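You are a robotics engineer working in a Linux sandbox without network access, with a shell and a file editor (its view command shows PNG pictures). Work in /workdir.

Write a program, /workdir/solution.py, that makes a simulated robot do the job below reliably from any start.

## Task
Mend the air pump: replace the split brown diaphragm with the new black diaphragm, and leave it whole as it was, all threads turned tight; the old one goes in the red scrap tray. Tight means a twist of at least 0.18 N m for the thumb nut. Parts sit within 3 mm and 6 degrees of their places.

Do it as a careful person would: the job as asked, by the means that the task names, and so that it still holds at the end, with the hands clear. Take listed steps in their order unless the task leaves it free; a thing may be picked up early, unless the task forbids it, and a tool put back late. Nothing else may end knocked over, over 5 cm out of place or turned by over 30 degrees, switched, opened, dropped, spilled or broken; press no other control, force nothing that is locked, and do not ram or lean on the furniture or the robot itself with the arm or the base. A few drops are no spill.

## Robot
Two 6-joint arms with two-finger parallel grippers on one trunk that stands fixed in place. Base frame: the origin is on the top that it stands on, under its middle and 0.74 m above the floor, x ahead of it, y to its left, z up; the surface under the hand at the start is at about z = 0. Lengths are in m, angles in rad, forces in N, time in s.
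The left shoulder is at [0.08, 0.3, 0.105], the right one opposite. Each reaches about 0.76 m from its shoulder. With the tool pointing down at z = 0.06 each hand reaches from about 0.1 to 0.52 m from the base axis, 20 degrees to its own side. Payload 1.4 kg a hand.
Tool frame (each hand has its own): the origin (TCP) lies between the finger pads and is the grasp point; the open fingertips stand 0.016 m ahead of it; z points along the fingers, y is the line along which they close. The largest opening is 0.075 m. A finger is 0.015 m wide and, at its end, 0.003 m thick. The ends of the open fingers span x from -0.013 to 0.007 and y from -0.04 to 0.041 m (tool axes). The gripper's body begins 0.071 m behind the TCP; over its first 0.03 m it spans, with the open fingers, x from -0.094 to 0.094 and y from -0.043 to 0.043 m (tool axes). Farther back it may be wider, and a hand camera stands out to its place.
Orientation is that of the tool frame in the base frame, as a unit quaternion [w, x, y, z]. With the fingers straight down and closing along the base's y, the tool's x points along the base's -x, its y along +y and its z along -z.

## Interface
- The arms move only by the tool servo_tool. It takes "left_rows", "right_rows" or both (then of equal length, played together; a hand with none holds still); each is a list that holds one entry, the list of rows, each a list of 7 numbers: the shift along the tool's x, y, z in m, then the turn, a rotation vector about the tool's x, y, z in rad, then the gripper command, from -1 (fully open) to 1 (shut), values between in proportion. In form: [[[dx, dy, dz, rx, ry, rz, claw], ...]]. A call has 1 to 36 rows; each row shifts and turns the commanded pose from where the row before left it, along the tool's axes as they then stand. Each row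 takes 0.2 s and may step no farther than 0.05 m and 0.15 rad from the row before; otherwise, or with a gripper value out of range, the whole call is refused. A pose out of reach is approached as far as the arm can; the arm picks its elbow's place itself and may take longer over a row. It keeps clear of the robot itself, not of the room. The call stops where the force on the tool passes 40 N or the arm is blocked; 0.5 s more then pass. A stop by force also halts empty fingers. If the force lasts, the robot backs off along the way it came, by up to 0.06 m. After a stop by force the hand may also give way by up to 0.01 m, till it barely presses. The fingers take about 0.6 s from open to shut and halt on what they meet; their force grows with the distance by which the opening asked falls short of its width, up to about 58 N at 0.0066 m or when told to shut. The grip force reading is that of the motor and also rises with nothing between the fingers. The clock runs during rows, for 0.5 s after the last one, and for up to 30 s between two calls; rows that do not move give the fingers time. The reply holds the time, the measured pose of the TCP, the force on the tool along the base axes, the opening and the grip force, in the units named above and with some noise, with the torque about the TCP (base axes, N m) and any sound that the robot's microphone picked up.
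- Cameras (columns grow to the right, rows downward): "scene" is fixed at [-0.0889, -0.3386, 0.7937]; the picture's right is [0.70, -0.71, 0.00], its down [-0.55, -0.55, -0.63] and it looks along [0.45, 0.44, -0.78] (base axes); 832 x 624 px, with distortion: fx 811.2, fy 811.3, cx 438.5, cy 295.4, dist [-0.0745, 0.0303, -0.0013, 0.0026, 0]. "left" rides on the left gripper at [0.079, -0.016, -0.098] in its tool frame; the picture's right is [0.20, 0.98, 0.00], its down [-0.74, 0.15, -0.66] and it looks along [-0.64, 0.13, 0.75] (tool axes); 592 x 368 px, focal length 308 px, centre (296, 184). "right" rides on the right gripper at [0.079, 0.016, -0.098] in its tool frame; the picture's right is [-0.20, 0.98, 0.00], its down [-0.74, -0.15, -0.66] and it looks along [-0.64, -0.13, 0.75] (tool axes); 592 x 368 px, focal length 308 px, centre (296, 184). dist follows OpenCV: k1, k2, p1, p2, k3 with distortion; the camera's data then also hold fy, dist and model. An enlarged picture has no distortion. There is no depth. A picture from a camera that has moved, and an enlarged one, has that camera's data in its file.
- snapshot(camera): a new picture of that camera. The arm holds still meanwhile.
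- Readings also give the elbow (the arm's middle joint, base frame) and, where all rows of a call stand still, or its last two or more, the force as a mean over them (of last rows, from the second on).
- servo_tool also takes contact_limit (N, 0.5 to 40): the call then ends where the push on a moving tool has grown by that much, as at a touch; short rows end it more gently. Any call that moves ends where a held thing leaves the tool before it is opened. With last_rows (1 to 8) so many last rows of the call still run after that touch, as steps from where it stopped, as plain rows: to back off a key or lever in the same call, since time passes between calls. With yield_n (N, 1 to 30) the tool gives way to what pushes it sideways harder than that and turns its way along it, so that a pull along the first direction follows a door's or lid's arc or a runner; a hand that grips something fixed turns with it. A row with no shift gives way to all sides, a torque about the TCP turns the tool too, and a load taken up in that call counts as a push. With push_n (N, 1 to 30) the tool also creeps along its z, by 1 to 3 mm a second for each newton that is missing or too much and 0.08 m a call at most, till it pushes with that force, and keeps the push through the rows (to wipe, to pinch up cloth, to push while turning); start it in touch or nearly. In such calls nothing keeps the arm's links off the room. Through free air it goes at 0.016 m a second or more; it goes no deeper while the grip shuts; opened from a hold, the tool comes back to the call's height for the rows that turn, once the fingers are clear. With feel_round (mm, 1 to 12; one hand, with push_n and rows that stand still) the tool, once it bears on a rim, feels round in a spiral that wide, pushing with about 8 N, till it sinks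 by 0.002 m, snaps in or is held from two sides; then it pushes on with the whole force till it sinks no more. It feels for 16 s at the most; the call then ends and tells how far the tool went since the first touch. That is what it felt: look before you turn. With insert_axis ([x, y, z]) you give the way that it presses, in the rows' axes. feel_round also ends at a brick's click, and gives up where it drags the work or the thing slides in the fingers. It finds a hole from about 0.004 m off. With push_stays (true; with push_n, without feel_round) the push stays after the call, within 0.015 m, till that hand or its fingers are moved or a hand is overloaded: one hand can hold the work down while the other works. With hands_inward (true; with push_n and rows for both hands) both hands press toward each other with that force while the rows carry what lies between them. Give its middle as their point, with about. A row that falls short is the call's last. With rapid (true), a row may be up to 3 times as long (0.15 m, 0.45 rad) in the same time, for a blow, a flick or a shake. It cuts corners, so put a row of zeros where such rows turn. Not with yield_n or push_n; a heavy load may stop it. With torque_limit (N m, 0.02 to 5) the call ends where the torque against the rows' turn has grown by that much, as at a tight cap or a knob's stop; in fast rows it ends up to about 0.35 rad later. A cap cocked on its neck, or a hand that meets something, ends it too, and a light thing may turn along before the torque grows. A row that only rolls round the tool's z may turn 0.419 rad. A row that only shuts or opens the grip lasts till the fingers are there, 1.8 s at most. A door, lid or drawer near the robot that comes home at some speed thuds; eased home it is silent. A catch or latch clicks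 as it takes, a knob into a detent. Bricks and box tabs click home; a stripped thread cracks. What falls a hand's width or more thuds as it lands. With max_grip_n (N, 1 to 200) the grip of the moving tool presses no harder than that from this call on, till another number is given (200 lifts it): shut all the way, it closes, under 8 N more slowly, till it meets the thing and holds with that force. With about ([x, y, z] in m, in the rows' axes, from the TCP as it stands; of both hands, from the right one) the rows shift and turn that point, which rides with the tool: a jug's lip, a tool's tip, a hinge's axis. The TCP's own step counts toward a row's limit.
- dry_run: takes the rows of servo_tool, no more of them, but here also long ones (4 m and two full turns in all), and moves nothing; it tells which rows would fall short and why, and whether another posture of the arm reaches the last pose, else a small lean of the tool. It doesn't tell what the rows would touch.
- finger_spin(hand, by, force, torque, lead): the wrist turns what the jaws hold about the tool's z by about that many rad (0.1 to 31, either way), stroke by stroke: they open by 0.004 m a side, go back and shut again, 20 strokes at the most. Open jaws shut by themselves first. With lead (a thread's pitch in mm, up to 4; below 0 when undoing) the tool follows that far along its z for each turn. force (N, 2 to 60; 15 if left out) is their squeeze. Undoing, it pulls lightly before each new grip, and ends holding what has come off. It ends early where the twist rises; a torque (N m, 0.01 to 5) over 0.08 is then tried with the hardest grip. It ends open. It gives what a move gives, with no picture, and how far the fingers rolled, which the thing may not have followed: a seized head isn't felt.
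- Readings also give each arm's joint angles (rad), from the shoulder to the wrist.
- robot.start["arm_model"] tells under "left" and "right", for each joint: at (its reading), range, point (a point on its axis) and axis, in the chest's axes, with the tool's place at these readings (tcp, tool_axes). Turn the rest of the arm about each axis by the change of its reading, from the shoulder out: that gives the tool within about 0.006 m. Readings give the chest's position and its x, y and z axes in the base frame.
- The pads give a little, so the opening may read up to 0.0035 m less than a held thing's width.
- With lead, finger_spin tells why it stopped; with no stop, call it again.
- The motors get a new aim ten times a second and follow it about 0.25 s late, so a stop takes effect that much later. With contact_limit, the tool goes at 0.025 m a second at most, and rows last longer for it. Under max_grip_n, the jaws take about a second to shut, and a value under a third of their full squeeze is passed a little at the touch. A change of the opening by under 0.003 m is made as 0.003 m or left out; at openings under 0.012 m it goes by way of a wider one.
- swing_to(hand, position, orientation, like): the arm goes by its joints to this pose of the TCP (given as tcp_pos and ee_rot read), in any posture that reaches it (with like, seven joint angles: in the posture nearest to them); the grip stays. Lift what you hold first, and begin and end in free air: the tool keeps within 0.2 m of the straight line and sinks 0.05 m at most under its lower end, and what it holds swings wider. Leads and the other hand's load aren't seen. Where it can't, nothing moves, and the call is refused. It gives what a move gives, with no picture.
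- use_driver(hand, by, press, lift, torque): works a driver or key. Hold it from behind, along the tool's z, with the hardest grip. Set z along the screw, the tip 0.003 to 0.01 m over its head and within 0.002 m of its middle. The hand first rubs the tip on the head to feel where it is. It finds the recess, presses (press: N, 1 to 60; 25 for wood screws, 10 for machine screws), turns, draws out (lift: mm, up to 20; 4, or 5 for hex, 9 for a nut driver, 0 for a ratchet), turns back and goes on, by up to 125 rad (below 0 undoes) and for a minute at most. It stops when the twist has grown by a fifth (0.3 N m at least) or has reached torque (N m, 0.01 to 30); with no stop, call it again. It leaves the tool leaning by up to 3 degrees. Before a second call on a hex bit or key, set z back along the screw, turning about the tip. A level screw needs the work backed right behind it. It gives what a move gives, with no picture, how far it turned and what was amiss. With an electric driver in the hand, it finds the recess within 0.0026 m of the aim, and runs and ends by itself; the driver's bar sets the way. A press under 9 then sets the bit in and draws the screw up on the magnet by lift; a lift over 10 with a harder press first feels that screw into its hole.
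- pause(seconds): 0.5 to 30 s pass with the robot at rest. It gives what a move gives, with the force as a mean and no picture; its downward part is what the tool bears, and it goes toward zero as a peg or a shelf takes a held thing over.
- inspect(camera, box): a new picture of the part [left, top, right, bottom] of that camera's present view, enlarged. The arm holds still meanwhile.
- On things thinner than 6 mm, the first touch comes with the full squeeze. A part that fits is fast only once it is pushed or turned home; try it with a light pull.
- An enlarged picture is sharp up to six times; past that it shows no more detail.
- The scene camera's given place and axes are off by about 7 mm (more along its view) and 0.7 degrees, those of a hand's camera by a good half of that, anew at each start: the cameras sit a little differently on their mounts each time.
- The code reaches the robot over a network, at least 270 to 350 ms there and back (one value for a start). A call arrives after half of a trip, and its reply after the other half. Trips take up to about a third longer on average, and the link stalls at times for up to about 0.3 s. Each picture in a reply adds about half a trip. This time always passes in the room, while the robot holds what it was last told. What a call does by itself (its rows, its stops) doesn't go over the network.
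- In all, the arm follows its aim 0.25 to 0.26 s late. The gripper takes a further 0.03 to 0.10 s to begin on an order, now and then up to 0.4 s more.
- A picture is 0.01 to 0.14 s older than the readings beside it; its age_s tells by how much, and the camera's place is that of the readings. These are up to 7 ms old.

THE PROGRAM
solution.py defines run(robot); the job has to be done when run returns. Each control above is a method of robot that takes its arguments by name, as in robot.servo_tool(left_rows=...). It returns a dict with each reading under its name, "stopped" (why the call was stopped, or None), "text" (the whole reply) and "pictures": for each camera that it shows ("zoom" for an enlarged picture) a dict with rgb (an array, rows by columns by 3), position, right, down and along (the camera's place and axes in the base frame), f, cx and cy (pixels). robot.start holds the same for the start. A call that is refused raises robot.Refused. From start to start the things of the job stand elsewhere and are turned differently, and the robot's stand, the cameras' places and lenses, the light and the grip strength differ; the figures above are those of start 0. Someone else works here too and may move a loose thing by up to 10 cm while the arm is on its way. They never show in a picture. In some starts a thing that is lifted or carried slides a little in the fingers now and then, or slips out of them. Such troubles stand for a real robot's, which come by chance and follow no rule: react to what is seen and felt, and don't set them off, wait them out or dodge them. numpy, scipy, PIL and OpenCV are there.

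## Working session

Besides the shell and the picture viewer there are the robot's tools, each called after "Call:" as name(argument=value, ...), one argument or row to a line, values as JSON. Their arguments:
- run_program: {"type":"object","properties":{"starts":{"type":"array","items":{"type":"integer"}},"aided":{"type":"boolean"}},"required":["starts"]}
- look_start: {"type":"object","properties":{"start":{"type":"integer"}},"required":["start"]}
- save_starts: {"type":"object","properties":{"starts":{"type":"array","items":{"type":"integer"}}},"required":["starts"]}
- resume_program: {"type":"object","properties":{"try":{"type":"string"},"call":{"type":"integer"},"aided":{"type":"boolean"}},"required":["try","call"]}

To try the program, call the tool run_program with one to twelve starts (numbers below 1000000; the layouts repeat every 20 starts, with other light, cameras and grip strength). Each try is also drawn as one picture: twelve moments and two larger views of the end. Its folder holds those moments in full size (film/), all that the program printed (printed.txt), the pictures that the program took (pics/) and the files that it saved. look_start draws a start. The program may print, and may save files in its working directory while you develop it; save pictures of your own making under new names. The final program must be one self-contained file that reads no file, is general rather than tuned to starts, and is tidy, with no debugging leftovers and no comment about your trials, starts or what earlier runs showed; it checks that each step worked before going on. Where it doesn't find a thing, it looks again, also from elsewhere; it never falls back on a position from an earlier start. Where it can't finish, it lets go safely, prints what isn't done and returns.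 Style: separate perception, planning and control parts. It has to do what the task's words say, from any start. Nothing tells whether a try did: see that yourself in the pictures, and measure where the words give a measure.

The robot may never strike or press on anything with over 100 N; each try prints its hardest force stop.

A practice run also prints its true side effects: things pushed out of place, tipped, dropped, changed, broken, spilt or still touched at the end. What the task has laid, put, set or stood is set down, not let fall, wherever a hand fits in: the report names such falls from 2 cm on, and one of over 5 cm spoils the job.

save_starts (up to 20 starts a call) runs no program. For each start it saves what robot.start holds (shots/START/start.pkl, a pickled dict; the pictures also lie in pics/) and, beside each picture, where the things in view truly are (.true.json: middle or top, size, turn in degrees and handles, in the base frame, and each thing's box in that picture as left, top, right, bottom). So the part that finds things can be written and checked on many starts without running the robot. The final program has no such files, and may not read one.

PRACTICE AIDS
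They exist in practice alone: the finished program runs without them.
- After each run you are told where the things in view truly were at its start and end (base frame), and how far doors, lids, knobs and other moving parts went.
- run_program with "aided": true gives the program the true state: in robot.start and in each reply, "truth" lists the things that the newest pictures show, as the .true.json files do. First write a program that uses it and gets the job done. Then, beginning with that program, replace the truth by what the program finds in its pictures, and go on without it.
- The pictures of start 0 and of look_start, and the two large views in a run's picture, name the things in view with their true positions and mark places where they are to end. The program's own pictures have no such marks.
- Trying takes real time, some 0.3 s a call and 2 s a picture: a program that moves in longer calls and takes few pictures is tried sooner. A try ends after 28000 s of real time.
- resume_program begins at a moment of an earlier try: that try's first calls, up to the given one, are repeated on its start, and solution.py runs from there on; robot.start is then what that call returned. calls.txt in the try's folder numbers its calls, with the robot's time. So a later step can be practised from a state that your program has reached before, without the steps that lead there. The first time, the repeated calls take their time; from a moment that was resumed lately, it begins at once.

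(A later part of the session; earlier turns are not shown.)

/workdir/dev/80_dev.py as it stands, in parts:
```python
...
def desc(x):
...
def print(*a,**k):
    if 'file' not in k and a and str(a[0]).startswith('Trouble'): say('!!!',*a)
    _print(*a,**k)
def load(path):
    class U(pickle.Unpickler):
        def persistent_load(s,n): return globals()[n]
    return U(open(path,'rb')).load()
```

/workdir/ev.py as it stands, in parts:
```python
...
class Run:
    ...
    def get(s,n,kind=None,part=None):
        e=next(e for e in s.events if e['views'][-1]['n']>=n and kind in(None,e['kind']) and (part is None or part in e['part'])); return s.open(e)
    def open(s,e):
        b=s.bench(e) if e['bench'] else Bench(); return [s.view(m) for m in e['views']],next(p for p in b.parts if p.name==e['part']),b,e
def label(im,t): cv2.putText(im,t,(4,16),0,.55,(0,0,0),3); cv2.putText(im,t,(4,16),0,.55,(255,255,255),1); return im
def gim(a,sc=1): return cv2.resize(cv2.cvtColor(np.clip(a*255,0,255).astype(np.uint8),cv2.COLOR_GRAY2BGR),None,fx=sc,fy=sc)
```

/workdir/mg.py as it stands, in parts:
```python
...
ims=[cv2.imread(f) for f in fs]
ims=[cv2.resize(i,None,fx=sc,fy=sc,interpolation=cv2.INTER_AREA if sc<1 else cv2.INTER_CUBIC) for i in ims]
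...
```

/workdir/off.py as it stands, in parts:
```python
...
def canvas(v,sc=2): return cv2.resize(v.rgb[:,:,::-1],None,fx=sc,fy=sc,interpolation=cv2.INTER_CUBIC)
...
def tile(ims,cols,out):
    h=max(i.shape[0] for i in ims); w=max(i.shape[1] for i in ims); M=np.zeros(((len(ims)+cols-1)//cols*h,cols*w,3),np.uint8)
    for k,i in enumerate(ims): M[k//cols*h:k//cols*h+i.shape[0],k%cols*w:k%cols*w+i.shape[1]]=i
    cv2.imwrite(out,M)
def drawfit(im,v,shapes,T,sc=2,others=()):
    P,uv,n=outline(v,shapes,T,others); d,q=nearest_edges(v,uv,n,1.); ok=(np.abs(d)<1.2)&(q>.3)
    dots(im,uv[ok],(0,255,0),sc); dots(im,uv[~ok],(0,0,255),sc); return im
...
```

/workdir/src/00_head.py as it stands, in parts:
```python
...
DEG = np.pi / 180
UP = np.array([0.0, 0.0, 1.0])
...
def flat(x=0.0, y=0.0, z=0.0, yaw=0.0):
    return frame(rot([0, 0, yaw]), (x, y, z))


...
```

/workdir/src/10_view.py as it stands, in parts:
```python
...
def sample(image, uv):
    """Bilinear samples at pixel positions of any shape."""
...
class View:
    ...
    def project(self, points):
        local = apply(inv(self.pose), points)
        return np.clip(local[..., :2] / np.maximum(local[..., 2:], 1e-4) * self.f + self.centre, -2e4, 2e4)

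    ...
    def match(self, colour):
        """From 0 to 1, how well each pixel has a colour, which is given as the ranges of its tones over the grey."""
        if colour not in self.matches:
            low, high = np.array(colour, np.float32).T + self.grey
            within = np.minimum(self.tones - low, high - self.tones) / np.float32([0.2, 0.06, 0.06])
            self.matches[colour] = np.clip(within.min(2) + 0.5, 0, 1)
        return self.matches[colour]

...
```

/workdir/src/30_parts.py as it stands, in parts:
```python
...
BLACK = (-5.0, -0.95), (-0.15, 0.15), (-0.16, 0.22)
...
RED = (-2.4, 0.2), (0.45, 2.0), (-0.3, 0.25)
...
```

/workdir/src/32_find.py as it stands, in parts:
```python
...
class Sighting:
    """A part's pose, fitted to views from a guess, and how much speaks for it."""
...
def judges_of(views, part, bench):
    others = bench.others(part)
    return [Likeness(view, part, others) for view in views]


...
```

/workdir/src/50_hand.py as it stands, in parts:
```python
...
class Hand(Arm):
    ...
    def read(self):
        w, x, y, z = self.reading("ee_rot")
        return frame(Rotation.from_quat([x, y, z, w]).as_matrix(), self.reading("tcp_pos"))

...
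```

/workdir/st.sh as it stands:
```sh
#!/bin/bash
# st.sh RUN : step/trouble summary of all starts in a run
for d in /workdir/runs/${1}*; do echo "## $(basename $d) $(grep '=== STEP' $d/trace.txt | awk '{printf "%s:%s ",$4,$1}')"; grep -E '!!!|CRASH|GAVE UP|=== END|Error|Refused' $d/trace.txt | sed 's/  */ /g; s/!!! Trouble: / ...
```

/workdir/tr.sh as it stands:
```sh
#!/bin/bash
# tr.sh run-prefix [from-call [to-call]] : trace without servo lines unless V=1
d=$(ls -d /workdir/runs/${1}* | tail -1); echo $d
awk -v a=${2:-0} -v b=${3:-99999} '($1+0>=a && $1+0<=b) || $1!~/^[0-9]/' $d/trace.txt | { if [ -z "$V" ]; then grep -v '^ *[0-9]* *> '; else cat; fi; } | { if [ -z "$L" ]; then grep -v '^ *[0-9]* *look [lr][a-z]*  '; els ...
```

Call:
run_program(
  starts=[20,21,22,25,28,31,32,33],
  aided=true,
)

```text
start 20: the program ran to its end; ended at 289 s after 89 calls; force stops 0; side effects: none; picture: runs/040_start20/film.png
truly, at the start (base frame, m): air pump chassis middle [0.308, 0.07, 0.043], turned -110.0 degrees; air pump cover middle [0.308, 0.07, 0.049], turned -110.0 degrees; new black diaphragm middle [0.266, 0.217, 0.022], turned -105.0 degrees; thumb nut middle [0.33, 0.132, 0.075], turned -110.0 degrees; thumb nut middle [0.285, 0.008, 0.075], turned -110.0 degrees; red scrap tray middle [0.29, -0.181, 0.02], turned -92.0 degrees; orange towel middle [0.439, 0.519, 0.022], its own corners [[0.529, 0.53, 0.003], [0.446, 0.619, 0.003], [0.355, 0.63, 0.022], [0.358, 0.391, 0.005]], 30% lying open; grey project board middle [0.358, 0.032, 0.005], turned -92.0 degrees; air pump leaflet middle [0.638, 0.029, 0.133], turned -93.0 degrees; cream laundry basket middle [0.59, -0.685, 0.045], turned 90.0 degrees
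truly, at the end (base frame, m): air pump chassis middle [0.308, 0.07, 0.043], turned -110.0 degrees; air pump cover middle [0.308, 0.07, 0.049], turned -110.0 degrees; new black diaphragm middle [0.266, 0.217, 0.022], turned -105.0 degrees; thumb nut middle [0.33, 0.132, 0.075], turned -110.0 degrees; thumb nut middle [0.285, 0.008, 0.075], turned -110.0 degrees; scrap top [0.29, -0.181, 0.013], turned -92.0 degrees; orange towel middle [0.439, 0.519, 0.022], its own corners [[0.529, 0.53, 0.003], [0.446, 0.619, 0.003], [0.355, 0.63, 0.022], [0.358, 0.391, 0.005]], 30% lying open; folded teal t-shirt middle [0.179, -0.719, 0.029], turned -89.0 degrees; folded teal t-shirt middle [0.196, -0.714, 0.009], turned -91.0 degrees; red scrap tray middle [0.29, -0.181, 0.02], turned -92.0 degrees
                                                                                                                                                                                                                                                                                                                                                                                                                                                                                                                                                                                                                                                                                                                                                                                                                                                                                                                                                                                                                                                                                                                                                                                                                                                                                                                                                                                                                                                                                                                                                                                                                                                              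                                                                                                                                                                                                                                                                                                                                                                                                                                                                                                                                                                                                                                                                                                                                                                                                                                                                                                                                    .

start 21: the program ran to its end; ended at 864 s after 452 calls; force stops 0; side effects: none; picture: runs/040_start21/film.png
truly, at the start (base frame, m): air pump chassis middle [0.298, 0.072, 0.043], turned -58.0 degrees; air pump cover middle [0.298, 0.072, 0.049], turned -58.0 degrees; new black diaphragm middle [0.214, 0.23, 0.022], turned -55.0 degrees; thumb nut middle [0.263, 0.128, 0.075], turned -58.0 degrees; thumb nut middle [0.333, 0.016, 0.075], turned -58.0 degrees; scrap top [0.248, -0.079, 0.013], turned 4.0 degrees; grey project board middle [0.32, 0.081, 0.005], turned -89.0 degrees; red scrap tray middle [0.248, -0.079, 0.02], turned 4.0 degrees; orange towel middle [0.389, 0.569, 0.022], its own corners [[0.479, 0.58, 0.003], [0.396, 0.669, 0.003], [0.305, 0.68, 0.022], [0.308, 0.441, 0.005]], 30% lying open; air pump leaflet middle [0.593, 0.025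, 0.133], turned -91.0 degrees; cream laundry basket middle [0.54, -0.635, 0.045], turned 90.0 degrees; teal t-shirt middle [0.544, -0.658, 0.046], its own corners (two of the hem, then the upper outer ends) [[0.662, -0.655, 0.007], [0.533, -0.676, 0.005], [0.63, -0.528, 0.006], [0.622, -0.722, 0.005]], the middle of its top edge [0.428, -0.627, 0.007], 13% lying open
truly, at the end (base frame, m): air pump chassis middle [0.297, 0.072, 0.043], turned -57.0 degrees; magnet arm middle [0.296, 0.074, 0.052], turned -57.0 degrees; air pump cover middle [0.402, 0.172, 0.027], turned 91.0 degrees; new black diaphragm middle [0.291, 0.082, 0.044], turned -51.0 degrees; thumb nut middle [0.29, 0.231, 0.017], turned 17.0 degrees; thumb nut middle [0.345, 0.289, 0.017], turned 36.0 degrees; split brown diaphragm middle [0.249, -0.081, 0.026], turned 65.0 degrees; scrap top [0.248, -0.079, 0.013], turned 4.0 degrees; orange towel middle [0.389, 0.569, 0.022], its own corners [[0.479, 0.58, 0.003], [0.396, 0.669, 0.003], [0.305, 0.68, 0.022], [0.308, 0.441, 0.005]], 30% lying open; folded teal t-shirt middle [0.129, -0.669, 0.029], turned -89.0 degrees; folded teal t-shirt middle [0.146, -0.664, 0.009], turned -91.0 degrees; red scrap tray middle [0.248, -0.079, 0.02], turned 4.0 degrees; cream laundry basket middle [0.54, -0.635, 0.045], turned 90.0 degrees; teal t-shirt middle [0.544, -0.658, 0.046], its own corners (two of the hem, then the upper outer ends) [[0.662, -0.655, 0.007], [0.533, -0.676, 0.005], [0.63, -0.528, 0.006], [0.622, -0.722, 0.005]], the middle of its top edge [0.428, -0.627, 0.007], 13% lying open; grey project board middle [0.32, 0.081, 0.005], turned -89.0 degrees
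                                                                                                                                                                                                                                                                                                                                                                                                                                                                                                                                                                                                                                                                                                                                                                                                                                                                                                                                                                                                                                                                                                                                                                                                                                                                                                                                                                                                                                                                                                                                                                                                                                                                                                                                                                                                                                                                                                                                                                                                                                                                                                                                                                                                                                                                                                                                                                                                                                                                                                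                                                                                                  .

start 22: the program ran to its end; ended at 761 s after 404 calls; force stops 0; side effects: none; picture: runs/040_start22/film.png
truly, at the start (base frame, m): air pump chassis middle [0.35, 0.086, 0.043], turned -98.0 degrees; air pump cover middle [0.35, 0.086, 0.049], turned -98.0 degrees; new black diaphragm middle [0.257, 0.3, 0.022], turned -3.0 degrees; thumb nut middle [0.36, 0.151, 0.075], turned -98.0 degrees; thumb nut middle [0.341, 0.021, 0.075], turned -98.0 degrees; scrap top [0.258, -0.116, 0.013], turned -88.0 degrees; grey project board middle [0.31, 0.101, 0.005], turned -88.0 degrees; red scrap tray middle [0.258, -0.116, 0.02], turned -88.0 degrees; air pump leaflet middle [0.588, 0.095, 0.133], turned -90.0 degrees; orange towel middle [0.389, 0.569, 0.022], its own corners [[0.479, 0.58, 0.003], [0.396, 0.669, 0.003], [0.305, 0.68, 0.022], [0.308, 0.441, 0.005]], 30% lying open; cream laundry basket middle [0.54, -0.635, 0.045], turned 90.0 degrees; teal t-shirt middle [0.544, -0.658, 0.046], its own corners (two of the hem, then the upper outer ends) [[0.662, -0.655, 0.007], [0.533, -0.676, 0.005], [0.63, -0.528, 0.006], [0.622, -0.722, 0.005]], the middle of its top edge [0.428, -0.627, 0.007], 13% lying open
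truly, at the end (base frame, m): air pump chassis middle [0.35, 0.085, 0.043], turned -99.0 degrees; magnet arm middle [0.35, 0.089, 0.052], turned -98.0 degrees; air pump cover middle [0.221, 0.067, 0.032], turned 93.0 degrees; new black diaphragm middle [0.257, 0.3, 0.022], turned -3.0 degrees; thumb nut middle [0.359, 0.252, 0.017], turned -106.0 degrees; thumb nut middle [0.265, 0.027, 0.017], turned 11.0 degrees; split brown diaphragm middle [0.352, 0.097, 0.044], turned -99.0 degrees; orange towel middle [0.389, 0.569, 0.022], its own corners [[0.479, 0.58, 0.003], [0.396, 0.669, 0.003], [0.305, 0.68, 0.022], [0.308, 0.441, 0.005]], 30% lying open; folded teal t-shirt middle [0.129, -0.669, 0.029], turned -89.0 degrees; folded teal t-shirt middle [0.146, -0.664, 0.009], turned -91.0 degrees; red scrap tray middle [0.258, -0.116, 0.02], turned -88.0 degrees; cream laundry basket middle [0.54, -0.635, 0.045], turned 90.0 degrees; teal t-shirt middle [0.544, -0.658, 0.046], its own corners (two of the hem, then the upper outer ends) [[0.662, -0.655, 0.007], [0.533, -0.676, 0.005], [0.63, -0.528, 0.006], [0.622, -0.722, 0.005]], the middle of its top edge [0.428, -0.627, 0.007], 13% lying open; grey project board middle [0.31, 0.101, 0.005], turned -88.0 degrees
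                                                                                                                                                                                                                                                                                                                                                                                                                                                                                                                                                                                                                                                                                                                                                                                                                                                                                                                                                                                                                                                                                                                                                                                                                                                                                                                                                                                                                                                                                                                                                                                                                                                                                                                                                                                                                                                                                                                                                                                                                                                                                                                                                                                                                                                                                                                                                                                                                                                                                                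                                                                                                  .

start 25: the program ran to its end; ended at 426 s after 210 calls; force stops 0; side effects: none; picture: runs/040_start25/film.png
truly, at the start (base frame, m): air pump chassis middle [0.351, 0.107, 0.043], turned -33.0 degrees; air pump cover middle [0.351, 0.107, 0.049], turned -33.0 degrees; new black diaphragm middle [0.163, 0.25, 0.018], turned 80.0 degrees; thumb nut middle [0.295, 0.143, 0.075], turned -33.0 degrees; thumb nut middle [0.406, 0.071, 0.075], turned -33.0 degrees; scrap top [0.26, -0.115, 0.013], turned -90.0 degrees; grey project board middle [0.32, 0.1, 0.005], turned -90.0 degrees; red scrap tray middle [0.26, -0.115, 0.02], turned -90.0 degrees; air pump leaflet middle [0.584, 0.097, 0.133], turned -89.0 degrees; orange towel middle [0.389, 0.569, 0.022], its own corners [[0.479, 0.58, 0.003], [0.396, 0.669, 0.003], [0.305, 0.68, 0.022], [0.308, 0.441, 0.005]], 30% lying open; cream laundry basket middle [0.54, -0.635, 0.045], turned 90.0 degrees; teal t-shirt middle [0.544, -0.658, 0.046], its own corners (two of the hem, then the upper outer ends) [[0.662, -0.655, 0.007], [0.533, -0.676, 0.005], [0.63, -0.528, 0.006], [0.622, -0.722, 0.005]], the middle of its top edge [0.428, -0.627, 0.007], 13% lying open
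truly, at the end (base frame, m): air pump chassis middle [0.232, 0.231, 0.043], turned 16.0 degrees; air pump cover middle [0.232, 0.231, 0.049], turned 16.0 degrees; new black diaphragm middle [0.155, 0.253, 0.013], turned 45.0 degrees; thumb nut middle [0.153, 0.194, 0.013], turned 106.0 degrees; thumb nut middle [0.296, 0.249, 0.075], turned 14.0 degrees; scrap top [0.26, -0.115, 0.013], turned -90.0 degrees; orange towel middle [0.389, 0.569, 0.022], its own corners [[0.479, 0.58, 0.003], [0.396, 0.669, 0.003], [0.305, 0.68, 0.022], [0.308, 0.441, 0.005]], 30% lying open; folded teal t-shirt middle [0.129, -0.669, 0.029], turned -89.0 degrees; folded teal t-shirt middle [0.146, -0.664, 0.009], turned -91.0 degrees; red scrap tray middle [0.26, -0.115, 0.02], turned -90.0 degrees; cream laundry basket middle [0.54, -0.635, 0.045], turned 90.0 degrees; teal t-shirt middle [0.544, -0.658, 0.046], its own corners (two of the hem, then the upper outer ends) [[0.662, -0.655, 0.007], [0.533, -0.676, 0.005], [0.63, -0.528, 0.006], [0.622, -0.722, 0.005]], the middle of its top edge [0.428, -0.627, 0.007], 13% lying open; grey project board middle [0.32, 0.1, 0.005], turned -90.0 degrees
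                                                                                                                                                                                                                                                                                                                                                                                                                                                                                                                                                                                                                                                                                                                                                                                                                                                                                                                                                                                                                                                                                                                                                                                                                                                                                                                                                                                                                                                                                                                                                                                                                                                                                                                                                                                                                                                                                                                                                                                                                                                                                                                                                                                                                                                                                                                                                                                                                                                                                                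                                                                                                  .

start 28: the program ran to its end; ended at 988 s after 540 calls; force stops 0; side effects: none; picture: runs/040_start28/film.png
truly, at the start (base frame, m): air pump chassis middle [0.382, 0.085, 0.043], turned -83.0 degrees; air pump cover middle [0.382, 0.085, 0.049], turned -83.0 degrees; new black diaphragm middle [0.316, 0.249, 0.022], turned 62.0 degrees; thumb nut middle [0.374, 0.151, 0.075], turned -83.0 degrees; thumb nut middle [0.39, 0.02, 0.075], turned -83.0 degrees; scrap top [0.249, -0.103, 0.013], turned 51.0 degrees; orange towel middle [0.439, 0.519, 0.022], its own corners [[0.529, 0.53, 0.003], [0.446, 0.619, 0.003], [0.355, 0.63, 0.022], [0.358, 0.391, 0.005]], 30% lying open; red scrap tray middle [0.249, -0.103, 0.02], turned 51.0 degrees; grey project board middle [0.355, 0.042, 0.005], turned -95.0 degrees; air pump leaflet middle [0.641, 0.069, 0.133], turned -88.0 degrees; cream laundry basket middle [0.59, -0.685, 0.045], turned 90.0 degrees
truly, at the end (base frame, m): air pump chassis middle [0.384, 0.084, 0.043], turned -86.0 degrees; magnet arm middle [0.274, 0.048, 0.014], turned -64.0 degrees; air pump cover middle [0.425, 0.245, 0.027], turned -64.0 degrees; new black diaphragm middle [0.369, 0.226, 0.022], turned 62.0 degrees; thumb nut middle [0.256, 0.168, 0.017], turned 44.0 degrees; thumb nut middle [0.338, -0.169, 0.017], turned -110.0 degrees; split brown diaphragm middle [0.249, -0.103, 0.026], turned -115.0 degrees; scrap top [0.249, -0.103, 0.013], turned 51.0 degrees; orange towel middle [0.439, 0.519, 0.022], its own corners [[0.529, 0.53, 0.003], [0.446, 0.619, 0.003], [0.355, 0.63, 0.022], [0.358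, 0.391, 0.005]], 30% lying open; folded teal t-shirt middle [0.179, -0.719, 0.029], turned -89.0 degrees; folded teal t-shirt middle [0.196, -0.714, 0.009], turned -91.0 degrees; red scrap tray middle [0.249, -0.103, 0.02], turned 51.0 degrees
                                                                                                                                                                                                                                                                                                                                                                                                                                                                                                                                                                                                                                                                                                                                                                                                                                                                                                                                                                                                                                                                                                                                                                                                                                                                                                                                                                                                                                                                                                                                                                                                                                                                                                                                                                                                                                                                                                                                                                                                                                                                                                                                                                                                                                           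                                                                                                                                                                                                                                                                                                                                                       .

start 31: the program ran to its end; ended at 7 s after 8 calls; force stops 0; side effects: none; picture: runs/040_start31/film.png
truly, at the start (base frame, m): air pump chassis middle [0.327, -0.166, 0.043], turned -62.0 degrees; air pump cover middle [0.327, -0.166, 0.049], turned -62.0 degrees; thumb nut middle [0.296, -0.108, 0.075], turned -62.0 degrees; thumb nut middle [0.358, -0.224, 0.075], turned -62.0 degrees; orange towel middle [0.439, 0.369, 0.022], its own corners [[0.529, 0.38, 0.003], [0.446, 0.469, 0.003], [0.355, 0.48, 0.022], [0.358, 0.241, 0.005]], 30% lying open; red scrap tray middle [0.315, -0.331, 0.02], turned -89.0 degrees; grey project board middle [0.37, -0.115, 0.005], turned -89.0 degrees; air pump leaflet middle [0.642, -0.058, 0.133], turned -91.0 degrees
truly, at the end (base frame, m): air pump chassis middle [0.327, -0.166, 0.043], turned -62.0 degrees; air pump cover middle [0.327, -0.166, 0.049], turned -62.0 degrees; thumb nut middle [0.296, -0.108, 0.075], turned -62.0 degrees; thumb nut middle [0.358, -0.224, 0.075], turned -62.0 degrees; orange towel middle [0.439, 0.369, 0.022], its own corners [[0.529, 0.38, 0.003], [0.446, 0.469, 0.003], [0.355, 0.48, 0.022], [0.358, 0.241, 0.005]], 30% lying open; red scrap tray middle [0.315, -0.331, 0.02], turned -89.0 degrees; grey project board middle [0.37, -0.115, 0.005], turned -89.0 degrees; air pump leaflet middle [0.642, -0.058,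 0.133], turned -91.0 degrees
                                                                                                                                                                                                                                                                                                                                                                                                                                                                                                                                                                                                                                                                                                                                                                                                                                                                                                                                                                                                                                                                                                                                                                                                                                                                                                                                                                                                                                                                                                                                                                                                                                                                                                                                                                                                                                                                                                                                                                                                                                                                                                                                                                                                                                                                                                                                                                                                                                                                  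                                                                                                                                .

start 32: the program ran to its end; ended at 855 s after 481 calls; force stops 0; side effects: none; picture: runs/040_start32/film.png
truly, at the start (base frame, m): air pump chassis middle [0.357, -0.276, 0.043], turned -61.0 degrees; air pump cover middle [0.357, -0.276, 0.049], turned -61.0 degrees; thumb nut middle [0.325, -0.219, 0.075], turned -61.0 degrees; thumb nut middle [0.389, -0.334, 0.075], turned -61.0 degrees; scrap top [0.291, -0.438, 0.013], turned -91.0 degrees; orange towel middle [0.439, 0.269, 0.022], its own corners [[0.529, 0.28, 0.003], [0.446, 0.369, 0.003], [0.355, 0.38, 0.022], [0.358, 0.141, 0.005]], 30% lying open; grey project board middle [0.354, -0.224, 0.005], turned -91.0 degrees; red scrap tray middle [0.291, -0.438, 0.02], turned -91.0 degrees; air pump leaflet middle [0.632, -0.148, 0.133], turned -86.0 degrees
truly, at the end (base frame, m): air pump chassis middle [0.358, -0.277, 0.043], turned -61.0 degrees; magnet arm middle [0.357, -0.274, 0.052], turned -61.0 degrees; air pump cover middle [0.437, -0.404, 0.039], turned -91.0 degrees; new black diaphragm middle [0.352, -0.267, 0.044], turned -36.0 degrees; thumb nut middle [0.302, -0.135, 0.017], turned -12.0 degrees; thumb nut middle [0.247, -0.194, 0.017], turned 105.0 degrees; split brown diaphragm middle [0.293, -0.437, 0.026], turned 59.0 degrees; scrap top [0.291, -0.438, 0.013], turned -91.0 degrees; red scrap tray middle [0.291, -0.438, 0.02], turned -91.0 degrees; orange towel middle [0.439, 0.269, 0.022], its own corners [[0.529, 0.28, 0.003], [0.446, 0.369, 0.003], [0.355, 0.38, 0.022], [0.358, 0.141, 0.005]], 30% lying open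; grey project board middle [0.354, -0.224, 0.005], turned -91.0 degrees
                                                                                                                                                                                                                                                                                                                                                                                                                                                                                                                                                                                                                                                                                                                                                                                                                                                                                                                                                                                                                                                                                                                                                                                                                                                                                                                                                                                                                                                                                                                                                                                                                                                                                                                                                                                                                                                                                                                                                                                                                                                                                                                                                                                                                                                                                                                                                                                                                       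                                                                                                                                                                           .

start 33: the program ran to its end; ended at 700 s after 350 calls; force stops 0; side effects: none; picture: runs/040_start33/film.png
truly, at the start (base frame, m): air pump chassis middle [0.232, 0.058, 0.043], turned -112.0 degrees; air pump cover middle [0.232, 0.058, 0.049], turned -112.0 degrees; new black diaphragm middle [0.144, 0.306, 0.01], turned -122.0 degrees; thumb nut middle [0.256, 0.119, 0.075], turned -112.0 degrees; thumb nut middle [0.207, -0.003, 0.075], turned -112.0 degrees; scrap top [0.239, -0.111, 0.013], turned -93.0 degrees; grey project board middle [0.31, 0.101, 0.005], turned -93.0 degrees; air pump leaflet middle [0.585, 0.1, 0.133], turned -90.0 degrees; red scrap tray middle [0.239, -0.111, 0.02], turned -93.0 degrees; orange towel middle [0.389, 0.569, 0.022], its own corners [[0.479, 0.58, 0.003], [0.396, 0.669, 0.003], [0.305, 0.68, 0.022], [0.308, 0.441, 0.005]], 30% lying open; cream laundry basket middle [0.54, -0.635, 0.045], turned 90.0 degrees; teal t-shirt middle [0.544, -0.658, 0.046], its own corners (two of the hem, then the upper outer ends) [[0.662, -0.655, 0.007], [0.533, -0.676, 0.005], [0.63, -0.528, 0.006], [0.622, -0.722, 0.005]], the middle of its top edge [0.428, -0.627, 0.007], 13% lying open
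truly, at the end (base frame, m): air pump chassis middle [0.227, 0.057, 0.043], turned -109.0 degrees; magnet arm middle [0.365, 0.098, 0.014], turned -123.0 degrees; air pump cover middle [0.346, 0.279, 0.027], turned -33.0 degrees; new black diaphragm middle [0.144, 0.306, 0.01], turned -122.0 degrees; thumb nut middle [0.314, 0.19, 0.017], turned 3.0 degrees; thumb nut middle [0.235, 0.224, 0.017], turned 21.0 degrees; split brown diaphragm middle [0.238, -0.112, 0.026], turned 14.0 degrees; scrap top [0.239, -0.111, 0.013], turned -93.0 degrees; orange towel middle [0.389, 0.569, 0.022], its own corners [[0.479, 0.58, 0.003], [0.396, 0.669, 0.003], [0.305, 0.68, 0.022], [0.308, 0.441, 0.005]], 30% lying open; folded teal t-shirt middle [0.129, -0.669, 0.029], turned -89.0 degrees; folded teal t-shirt middle [0.146, -0.664, 0.009], turned -91.0 degrees; red scrap tray middle [0.239, -0.111, 0.02], turned -93.0 degrees; cream laundry basket middle [0.54, -0.635, 0.045], turned 90.0 degrees; grey project board middle [0.31, 0.101, 0.005], turned -93.0 degrees; teal t-shirt middle [0.544, -0.658, 0.046], its own corners (two of the hem, then the upper outer ends) [[0.662, -0.655, 0.007], [0.533, -0.676, 0.005], [0.63, -0.528, 0.006], [0.622, -0.722, 0.005]], the middle of its top edge [0.428, -0.627, 0.007], 13% lying open
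                                                                                                                                                                                                                                                                                                                                                                                                                                                                                                                                                                                                                                                                                                                                                                                                                                                                                                                                                                                                                                                                                                                                                                                                                                                                                                                                                                                                                                                                                                                                                                                                                                                                                                                                                                                                                                                                                                                                                                                                                                                                                                                                                                                                                                                                                                                                                                                                                                                                                                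                                                                                                  .
```

```bash
cd /workdir; ./st.sh 040
```

```text
## 040_start20 0:0 
 x 30 the new diaphragm is not to be seen where it was.
 x7 40 it does not show how the new diaphragm lies.
 x 88 GAVE UP
 x 89 === END 0 real 247s cpu 36s
## 040_start21 0:0 1:36 2:144 3:259 4:279 5:297 6:355 7:387 8:416 
 x2 25 the pump is not to be seen where it was.
 x7 442 there is no clear way for the left hand.
 x 442 GAVE UP
 x 452 === END 8 real 860s cpu 70s
## 040_start22 0:0 1:20 2:130 3:330 4:359 
 x 302 the thumb nut 2 is not to be seen where it was.
 x 356 the cover has moved.
 x 370 the lever has slipped out of the left hand.
 x 375 the lever is not to be seen where it was.
 x6 402 no hand can move the lever.
 x 402 GAVE UP
 x 404 === END 4 real 758s cpu 59s
## 040_start25 0:0 1:36 
 x 137 the thumb nut 1 has slipped out of the left hand.
 x4 145 it does not show how the thumb nut 1 lies.
 x3 185 the left hand was held up (it fell short).
 x 189 GAVE UP
 x8 191 the left hand was held up (it fell short).
 x 210 === END 1 real 466s cpu 40s
## 040_start28 0:0 1:21 2:128 3:360 4:386 5:405 6:449 
 x 147 the right hand does not get to its place.
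 x 451 the new diaphragm is not to be seen where it was.
 x 464 the new diaphragm has moved.
 x2 470 the new diaphragm is not to be seen where it was.
 x 494 it does not show how the new diaphragm lies.
 x3 505 the new diaphragm is not to be seen where it was.
 x 537 GAVE UP
 x 540 === END 6 real 957s cpu 85s
## 040_start31 0:0 
 x8 1 the board is not to be seen.
 x 8 GAVE UP
 x 8 === END 0 real 16s cpu 4s
## 040_start32 0:0 1:37 2:141 3:246 4:266 5:285 6:340 7:378 8:409 
 x8 427 the pump is not to be seen where it was.
 x 468 GAVE UP
 x 481 === END 8 real 883s cpu 70s
## 040_start33 0:0 1:40 2:143 3:249 4:272 5:293 6:347 
 x 31 it does not show how the new diaphragm lies.
 x8 347 no hand can move the new diaphragm.
 x 348 GAVE UP
 x 350 === END 6 real 689s cpu 56s
```

```bash
cd /workdir && ./tr.sh 040_start20 0 48; cat mg.py | head -20; ls runs/040_start31/pics runs/040_start20/pics | head -50 | tr '\n' ' '
```

```text
/workdir/runs/040_start20
   0 === STEP 0 find the pump, the tray and the new diaphragm real 0s cpu 0s
   0 find_lost 
   1 overview True (359.2,34.4,0.0) y-92.4 t0.0 [5.2 0.03 -0.1]
   3 find_lost 
   4 overview True (359.2,34.4,0.0) y-92.4 t0.0 [5.11 0.03 -0.1]
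   4 search pump -> L0.88 S0.78 n254 v1.00 (308.8,73.6,9.0) y69.7 t0.0 
   4 search scrap tray -> None 
   4 search new diaphragm -> L0.93 S0.99 n31 v1.00 (263.5,209.8,27.8) y-120.0 t133.3 
   5 overview True (359.2,34.4,0.0) y-92.4 t0.0 [5.11 0.03 -0.1]
   5 search scrap tray -> None 
   5 calibrate left
  12 mount [78.28 -12.18 -98.35] [78.15 -16.57 -96.89] 0.88
  13 count_squares (359.2,34.4,0.0) y-92.4 t0.0 -> True 
  15 search scrap tray -> None 
  18 search scrap tray -> None 
  20 search scrap tray -> None 
  22 search scrap tray -> None 
  25 search scrap tray -> None 
  28 search scrap tray -> L0.90 S0.98 n44 v0.87 (290.3,-177.8,9.0) y-3.3 t0.0 
  28 examine new diaphragm
  30 search new diaphragm -> None 
  30 !!! Trouble: the new diaphragm is not to be seen where it was.
  30 make_safe 
  30 find_lost 
  31 overview True (359.2,34.4,0.0) y-92.4 t0.0 [5.11 0.03 -0.1]
  31 search new diaphragm -> L0.68 S0.92 n27 v1.00 (265.1,210.3,27.1) y-92.7 t133.7 
  33 find_lost 
  33 examine new diaphragm
  36 search new diaphragm -> L0.72 S0.95 n44 v1.00 (273.9,230.5,30.2) y60.1 t137.0 
  39 search new diaphragm -> L0.62 S0.87 n40 v1.00 (260.4,213.6,27.9) y-115.5 t137.1 
  40 search new diaphragm -> None 
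  40 !!! Trouble: it does not show how the new diaphragm lies.
  40 make_safe 
  40 find_lost 
  41 find_lost 
  41 examine new diaphragm
  44 search new diaphragm -> L0.85 S0.70 n58 v1.00 (268.6,219.8,9.0) y0.0 t0.0 
  47 search new diaphragm -> L0.61 S0.91 n40 v1.00 (260.1,213.9,27.7) y-118.0 t136.9 
  48 search new diaphragm -> None 
  48 !!! Trouble: it does not show how the new diaphragm lies.
  48 make_safe 
  48 find_lost 
import sys,cv2,numpy as np
out=sys.argv[1]; cols=int(sys.argv[2]); sc=float(sys.argv[3]); fs=sys.argv[4:]
ims=[cv2.imread(f) for f in fs]
ims=[cv2.resize(i,None,fx=sc,fy=sc,interpolation=cv2.INTER_AREA if sc<1 else cv2.INTER_CUBIC) for i in ims]
h=max(i.shape[0] for i in ims); w=max(i.shape[1] for i in ims)
rows=(len(ims)+cols-1)//cols
M=np.zeros((rows*h,cols*w,3),np.uint8)
for k,(i,f) in enumerate(zip(ims,fs)):
    i=i.copy(); p=f.split('/'); cv2.putText(i,(p[1] if p[0]=='runs' else '')+' '+p[-1][:-4],(4,14),0,0.45,(0,255,255),1)
    M[k//cols*h:k//cols*h+i.shape[0],k%cols*w:k%cols*w+i.shape[1]]=i
cv2.imwrite(out,M)
runs/040_start20/pics: 000_left.json 000_left.png 000_right.json 000_right.png 000_scene.json 000_scene.png 001_scene.json 001_scene.png 005_scene.json 005_scene.png 006_scene.json 006_scene.png 010_left.json 010_left.png 012_left.json 012_left.png 014_left.json 014_left.png 016_left.json 016_left.png 019_left.json 019_left.png 023_left.json 023_left.png 026_left.json 026_left.png 029_left.json 029_left.png 033_left.json 033_left.png 037_left.json 037_left.png 040_left.json 040_left.png 041_scene.json 041_scene.png 048_left.json 048_left.png 049_zoom.json 049_zoom.png 052_left.json 052_left.png 053_zoom.json 053_zoom.png 058_left.json 058_left.png 059_zoom.json 059_zoom.png 062_left.json 
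```

```bash
cd /workdir && cat > t41.py <<'EOF'
exec(open('ev.py').read())
r=Run('040_start20'); ims=[]
def crop(im,c,sc,h=100): 
    x,y=(np.array(c)*sc).astype(int); im=cv2.copyMakeBorder(im,h*3,h*3,h*3,h*3,0); return im[y+2*h:y+4*h,x+2*h:x+4*h].copy()
T=flat(.266,.217,.009)
for n in (4,30,36,39,40):
    views,part,b,e=r.get(n,'search','new')
    for v in views:
        sc=3 if v.f<400 else 4 if n==4 else .6; c=v.project(T[:3,3]+UP*.008); s=Sighting(judges_of([v],part,b),T)
        print(n,round(v.f),v.registered,desc(s),sample(v.tones,c[None])[0]-v.grey)
        ims.append(label(crop(drawfit(canvas(v,sc),v,part.shapes,T,sc),c,sc),str(n))); ims.append(crop(gim(v.match(BLACK),sc),c,sc))
views,part,b,e=r.get(4,'search','tray'); v=views[0]; T=flat(.29,-.181,.009,-92*DEG); c=v.project(T[:3,3]); s=Sighting(judges_of([v],part,b),T); print(desc(s))
ims+=[crop(drawfit(canvas(v,1.5),v,part.shapes,T,1.5),c,1.5),crop(gim(v.match(RED),1.5),c,1.5)]
tile(ims,6,'v/a.png')
EOF
python3 t41.py; python3 mg.py v/b.png 2 .7 runs/040_start31/pics/001_scene.png runs/040_start20/pics/005_scene.png
```

```text
4 814 True L0.92 S0.57 n37 v1.00 (268.6,220.2,9.0) y0.0 t0.0 [-1.17  0.01  0.03]
30 308 True L0.63 S0.72 n59 v1.00 (268.3,219.8,9.0) y0.0 t0.0 [-3.6   0.02 -0.01]
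36 308 True L0.72 S0.74 n60 v1.00 (268.3,219.7,9.0) y0.0 t0.0 [-2.28  0.05  0.03]
39 308 True L0.57 S0.60 n49 v1.00 (268.8,220.4,9.0) y0.0 t0.0 [-2.03 -0.04  0.08]
40 308 True L0.85 S0.71 n58 v1.00 (268.4,219.7,9.0) y0.0 t0.0 [-2.16  0.04  0.04]
L0.93 S1.00 n24 v0.23 (289.7,-178.1,9.0) y-92.4 t0.0
```

View /workdir/v/a.png

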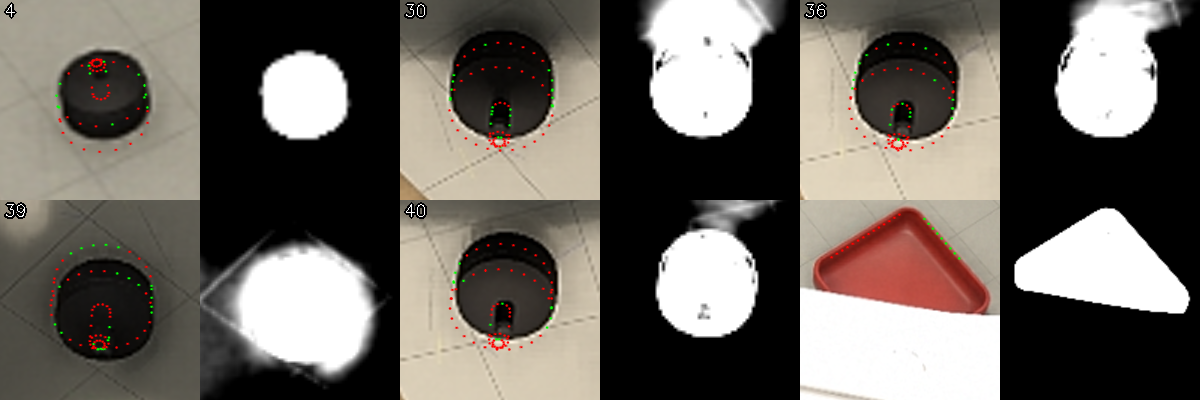

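View /workdir/v/b.png

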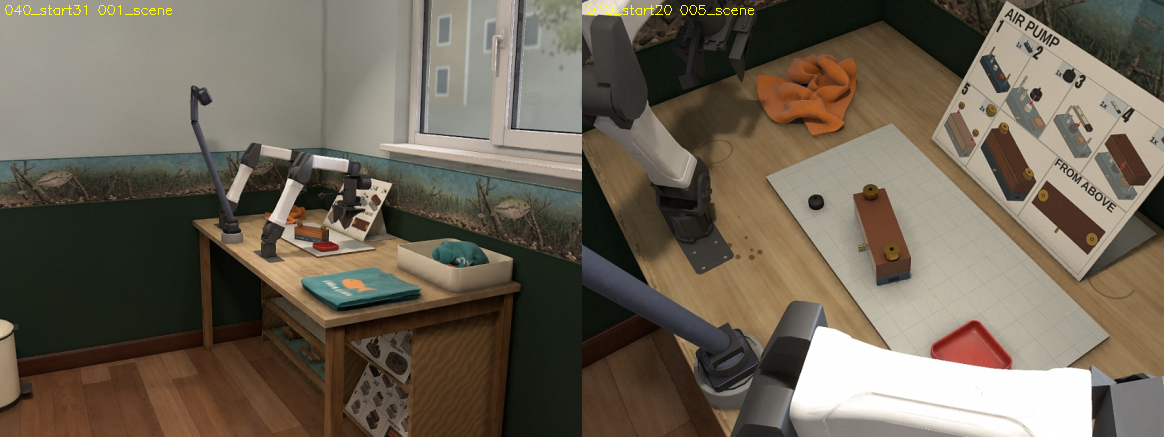

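```bash
cd /workdir && W=150 ./tr.sh 040_start21 18 36; W=150 ./tr.sh 040_start21 416 443 | head -30;  W=150 ./tr.sh 040_start32 409 436
```

```text
/workdir/runs/040_start21
  19 search new diaphragm -> L0.89 S0.97 n45 v1.00 (211.3,236.0,27.6) y65.2 t138.9 
  22 search new diaphragm -> L0.82 S0.56 n44 v1.00 (208.1,228.1,9.0) y0.0 t0.0 
  23 search new diaphragm -> L0.86 S0.64 n326 v1.00 (207.8,227.8,9.0) y0.0 t0.0 
  23 visit pump
  25 confirm pump L0.37 S0.53 n178 v0.90 BAD (276.8,92.6,9.0) y-57.8 t0.0 d [0.5 -0.4 -0.]
  25 search pump -> None 
  25 !!! Trouble: the pump is not to be seen where it was.
  25 make_safe 
  25 find_lost 
  26 overview False (313.5,78.9,0.0) y-89.4 t0.0 [4.86 0.01 -0.09]
  26 search pump -> None 
  28 overview False (313.5,78.9,0.0) y-89.4 t0.0 [4.93 0.02 -0.09]
  28 search pump -> None 
  30 search pump -> None 
  32 search pump -> L0.94 S0.85 n310 v0.90 (291.1,69.5,9.0) y122.1 t0.0 
  34 find_lost 
  34 visit pump
  36 confirm pump L0.65 S0.87 n302 v0.92 (291.3,69.4,9.0) y-57.9 t0.0 d [0.2 -0.1 0.]
  36 search pump -> L0.65 S0.87 n301 v0.92 (291.3,69.4,9.0) y122.1 t0.0 
  36 = -> left [2.4s]
  36 === STEP 1 take off the thumb nut 1 real 103s cpu 19s
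  36 find_lost 
  36 unscrew thumb nut 1
  36 plan_strokes thumb nut 1 left -> strokes left c0.0 -142..58 lean0 
  36 approach left thumb nut 1 (256.2,125.3,86.5) y38.3 t180.0
/workdir/runs/040_start21
 416 confirm pump L0.57 S0.74 n711 v0.38 (290.6,69.8,9.0) y-57.5 t0.0 d [-0.3 -0.1 0.1]
 416 seated lever L0.96 S0.88 n391 [0. -0.2 1.1 0.3 2.2 0.1]
 416 === STEP 8 put back the cover real 776s cpu 62s
 416 find_lost 
 416 fetch cover
 416 plan_transfer cover left -> transfer left c0.2 reach c0.0 (394.0,168.9,9.0) y90.9 t0.0 tool[90.9 0. 0.] 
 416 pick cover transfer left c0.2 reach c0.0 (394.0,168.9,9.0) y90.9 t0.0 tool[90.9 0. 0.]
 416 approach left cover (394.0,168.9,38.0) y-89.1 t180.0
 419 confirm cover L0.99 S0.95 n127 v0.74 (393.9,168.9,9.0) y90.8 t0.0 d [-0. 0. -0.1]
 422 confirm cover L0.99 S0.96 n152 v0.75 (393.9,169.0,9.0) y90.9 t0.0 d [-0.1 0.1 0.1]
 425 confirm cover L0.97 S0.93 n160 v0.74 (393.9,169.0,9.0) y91.0 t0.0 d [0.1 -0.1 0.]
 430 held cover gap55.8 [1. -0. 27.4] L0.92 S0.92 n140 [-0.1 -0.1 0.1 0.3] | slip L0.92 S0.92 n140 [-0.2 -0.1 0.1 0.3]
 430 reach_for left -> reach c0.1 (290.6,69.8,31.0) y-57.5 t0.0 tool[-57.4 -0.3 0.1] 
 430 engage left cover reach c0.1 (290.6,69.8,31.0) y-57.5 t0.0 tool[-57.4 -0.3 0.1]
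 430 line_up left cover reach c0.1 (290.6,69.8,31.0) y-57.5 t0.0 tool[-57.4 -0.3 0.1]
 434 held cover gap55.8 [1. -0. 27.4] L0.81 S0.93 n278 [0.1 -0.1 4.9 -1.9] | slip L0.81 S0.92 n278 [0. -0. 5.2 -2.]
 434 confirm pump L0.00 S0.00 n0 v0.00 BAD (290.6,69.8,9.0) y-57.5 t0.0 d [0. 0. 0.]
 434 search pump -> None 
 434 !!! Trouble: the pump is not to be seen where it was.
 434 make_safe 
 435 find_lost 
 436 overview False (313.5,78.9,0.0) y-89.4 t0.0 [4.85 0.02 -0.09]
 436 search pump -> None 
 438 overview True (313.5,78.9,0.0) y-89.4 t0.0 [4.95 0.02 -0.09]
 438 search pump -> None 
 440 search pump -> None 
 442 search pump -> L0.98 S0.89 n113 v0.90 (291.0,69.8,9.0) y-57.4 t0.0 
 442 fetch cover
 442 reach_for left -> reach c0.8 (291.0,69.8,31.0) y-57.4 t0.0 tool[-57.5 1.9 -0.] 
/workdir/runs/040_start32
 409 confirm pump L0.78 S0.66 n663 v0.40 (353.6,-274.9,9.0) y-61.0 t0.0 d [-0.1 0.1 0.]
 409 seated lever L0.96 S0.85 n381 [-0.3 0.1 -0.1 -0.5 4.1 0.]
 409 === STEP 8 put back the cover real 775s cpu 58s
 409 find_lost 
 409 fetch cover
 409 plan_transfer cover right -> transfer right c0.0 reach c0.0 (405.4,-133.0,9.0) y-60.7 t0.0 tool[-60.7 0. 0.] 
 409 pick cover transfer right c0.0 reach c0.0 (405.4,-133.0,9.0) y-60.7 t0.0 tool[-60.7 0. 0.]
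 409 approach right cover (405.4,-133.0,38.0) y119.3 t180.0
 412 confirm cover L0.94 S0.97 n135 v0.69 (405.4,-132.9,9.0) y-60.7 t0.0 d [0. 0.1 0.]
 415 confirm cover L0.89 S0.97 n160 v0.75 (405.3,-133.0,9.0) y-60.7 t0.0 d [-0. -0.1 -0.]
 418 confirm cover L0.85 S0.96 n175 v0.74 (405.3,-133.1,9.0) y-60.7 t0.0 d [-0.1 -0.1 -0.]
 423 held cover gap55.9 [0.8 0.1 26.9] L0.84 S0.93 n150 [0.1 0.2 -0.3 0.1] | slip L0.85 S0.96 n153 [-0.5 0.2 -0.2 0.3]
 423 reach_for right -> reach c0.0 (353.6,-274.9,31.0) y-61.0 t0.0 tool[-61. -0.2 -0.4] 
 423 engage right cover reach c0.0 (353.6,-274.9,31.0) y-61.0 t0.0 tool[-61. -0.2 -0.4]
 423 line_up right cover reach c0.0 (353.6,-274.9,31.0) y-61.0 t0.0 tool[-61. -0.2 -0.4]
 427 held cover gap55.9 [0.8 0.1 26.9] L0.77 S0.94 n291 [0.1 0.3 4.9 -3.5] | slip L0.77 S0.95 n297 [-0.1 0.2 5.3 -3.6]
 427 confirm pump L1.00 S0.00 n0 v0.01 BAD (353.6,-274.9,9.0) y-61.0 t0.0 d [0. -0. 0.]
 427 search pump -> None 
 427 !!! Trouble: the pump is not to be seen where it was.
 427 make_safe 
 428 find_lost 
 429 overview False (349.9,-222.1,0.0) y-90.7 t0.0 [5.19 0.05 -0.15]
 429 search pump -> L0.84 S0.59 n202 v1.00 (355.3,-273.3,9.0) y-60.4 t0.0 
 429 fetch cover
 429 reach_for right -> reach c0.5 (355.3,-273.3,31.0) y-60.4 t0.0 tool[-60.4 3.4 -0.4] 
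 429 engage right cover reach c0.5 (355.3,-273.3,31.0) y-60.4 t0.0 tool[-60.4 3.4 -0.4]
 429 line_up right cover reach c0.5 (355.3,-273.3,31.0) y-60.4 t0.0 tool[-60.4 3.4 -0.4]
 433 held cover gap55.9 [0.8 0.1 26.9] L0.83 S0.94 n294 [0. 0.3 5. -3.4] | slip L0.83 S0.94 n295 [-0.2 0.2 5.4 -3.6]
 433 confirm pump L0.00 S0.00 n0 v0.00 BAD (355.3,-273.3,9.0) y-60.4 t0.0 d [0. -0. 0.]
 433 search pump -> None 
 433 !!! Trouble: the pump is not to be seen where it was.
 433 make_safe 
 434 find_lost 
 435 overview False (349.9,-222.1,0.0) y-90.7 t0.0 [5.19 0.05 -0.15]
 435 search pump -> L0.84 S0.60 n207 v1.00 (355.3,-273.3,9.0) y-60.4 t0.0 
 435 fetch cover
 435 reach_for right -> reach c0.5 (355.3,-273.3,31.0) y-60.4 t0.0 tool[-60.4 3.3 -0.4] 
 435 engage right cover reach c0.5 (355.3,-273.3,31.0) y-60.4 t0.0 tool[-60.4 3.3 -0.4]
 435 line_up right cover reach c0.5 (355.3,-273.3,31.0) y-60.4 t0.0 tool[-60.4 3.3 -0.4]
```

Call:
save_starts(
  starts=[20,21,22,23,24,25,26,27,28,29,30,31,32,33,34,35,36,37,38,39],
)

```text
shots/20: start.pkl, pics/000_scene.true.json, pics/000_right.true.json, pics/000_left.true.json
shots/21: start.pkl, pics/000_scene.true.json, pics/000_right.true.json, pics/000_left.true.json
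shots/22: start.pkl, pics/000_scene.true.json, pics/000_right.true.json, pics/000_left.true.json
shots/23: start.pkl, pics/000_scene.true.json, pics/000_right.true.json, pics/000_left.true.json
shots/24: start.pkl, pics/000_scene.true.json, pics/000_right.true.json, pics/000_left.true.json
shots/25: start.pkl, pics/000_scene.true.json, pics/000_right.true.json, pics/000_left.true.json
shots/26: start.pkl, pics/000_scene.true.json, pics/000_right.true.json, pics/000_left.true.json
shots/27: start.pkl, pics/000_scene.true.json, pics/000_right.true.json, pics/000_left.true.json
shots/28: start.pkl, pics/000_scene.true.json, pics/000_right.true.json, pics/000_left.true.json
shots/29: start.pkl, pics/000_scene.true.json, pics/000_right.true.json, pics/000_left.true.json
shots/30: start.pkl, pics/000_scene.true.json, pics/000_right.true.json, pics/000_left.true.json
shots/31: start.pkl, pics/000_scene.true.json, pics/000_right.true.json, pics/000_left.true.json
shots/32: start.pkl, pics/000_scene.true.json, pics/000_right.true.json, pics/000_left.true.json
shots/33: start.pkl, pics/000_scene.true.json, pics/000_right.true.json, pics/000_left.true.json
shots/34: start.pkl, pics/000_scene.true.json, pics/000_right.true.json, pics/000_left.true.json
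shots/35: start.pkl, pics/000_scene.true.json, pics/000_right.true.json, pics/000_left.true.json
shots/36: start.pkl, pics/000_scene.true.json, pics/000_right.true.json, pics/000_left.true.json
shots/37: start.pkl, pics/000_scene.true.json, pics/000_right.true.json, pics/000_left.true.json
shots/38: start.pkl, pics/000_scene.true.json, pics/000_right.true.json, pics/000_left.true.json
shots/39: start.pkl, pics/000_scene.true.json, pics/000_right.true.json, pics/000_left.true.json
```

Call:
save_starts(
  starts=[40,41,42,43,44,45,46,47,48,49,50,51,52,53,54,55,56,57,58,59],
)

```text
shots/40: start.pkl, pics/000_scene.true.json, pics/000_right.true.json, pics/000_left.true.json
shots/41: start.pkl, pics/000_scene.true.json, pics/000_right.true.json, pics/000_left.true.json
shots/42: start.pkl, pics/000_scene.true.json, pics/000_right.true.json, pics/000_left.true.json
shots/43: start.pkl, pics/000_scene.true.json, pics/000_right.true.json, pics/000_left.true.json
shots/44: start.pkl, pics/000_scene.true.json, pics/000_right.true.json, pics/000_left.true.json
shots/45: start.pkl, pics/000_scene.true.json, pics/000_right.true.json, pics/000_left.true.json
shots/46: start.pkl, pics/000_scene.true.json, pics/000_right.true.json, pics/000_left.true.json
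shots/47: start.pkl, pics/000_scene.true.json, pics/000_right.true.json, pics/000_left.true.json
shots/48: start.pkl, pics/000_scene.true.json, pics/000_right.true.json, pics/000_left.true.json
shots/49: start.pkl, pics/000_scene.true.json, pics/000_right.true.json, pics/000_left.true.json
shots/50: start.pkl, pics/000_scene.true.json, pics/000_right.true.json, pics/000_left.true.json
shots/51: start.pkl, pics/000_scene.true.json, pics/000_right.true.json, pics/000_left.true.json
shots/52: start.pkl, pics/000_scene.true.json, pics/000_right.true.json, pics/000_left.true.json
shots/53: start.pkl, pics/000_scene.true.json, pics/000_right.true.json, pics/000_left.true.json
shots/54: start.pkl, pics/000_scene.true.json, pics/000_right.true.json, pics/000_left.true.json
shots/55: start.pkl, pics/000_scene.true.json, pics/000_right.true.json, pics/000_left.true.json
shots/56: start.pkl, pics/000_scene.true.json, pics/000_right.true.json, pics/000_left.true.json
shots/57: start.pkl, pics/000_scene.true.json, pics/000_right.true.json, pics/000_left.true.json
shots/58: start.pkl, pics/000_scene.true.json, pics/000_right.true.json, pics/000_left.true.json
shots/59: start.pkl, pics/000_scene.true.json, pics/000_right.true.json, pics/000_left.true.json
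```

```bash
cd /workdir && python3 - <<'EOF'
import cv2,numpy as np,json
ims=[]
for s in range(20,60):
    im=cv2.imread(f'shots/{s}/pics/000_scene.png'); d=json.load(open(f'shots/{s}/pics/000_scene.json'))
    sz=im.shape; im=cv2.resize(im,(240,180),interpolation=cv2.INTER_AREA); t=f"{s} d{np.linalg.norm(np.array(d['position'])-[.33,0,0]):.2f} f{d['f']:.0f} {sz[1]}"
    cv2.putText(im,t,(2,12),0,.42,(0,0,0),3); cv2.putText(im,t,(2,12),0,.42,(0,255,255),1); ims.append(im)
cv2.imwrite('v/a.png',np.vstack([np.hstack(ims[i:i+8]) for i in range(0,40,8)]))
EOF
```

```text
(no output)
```

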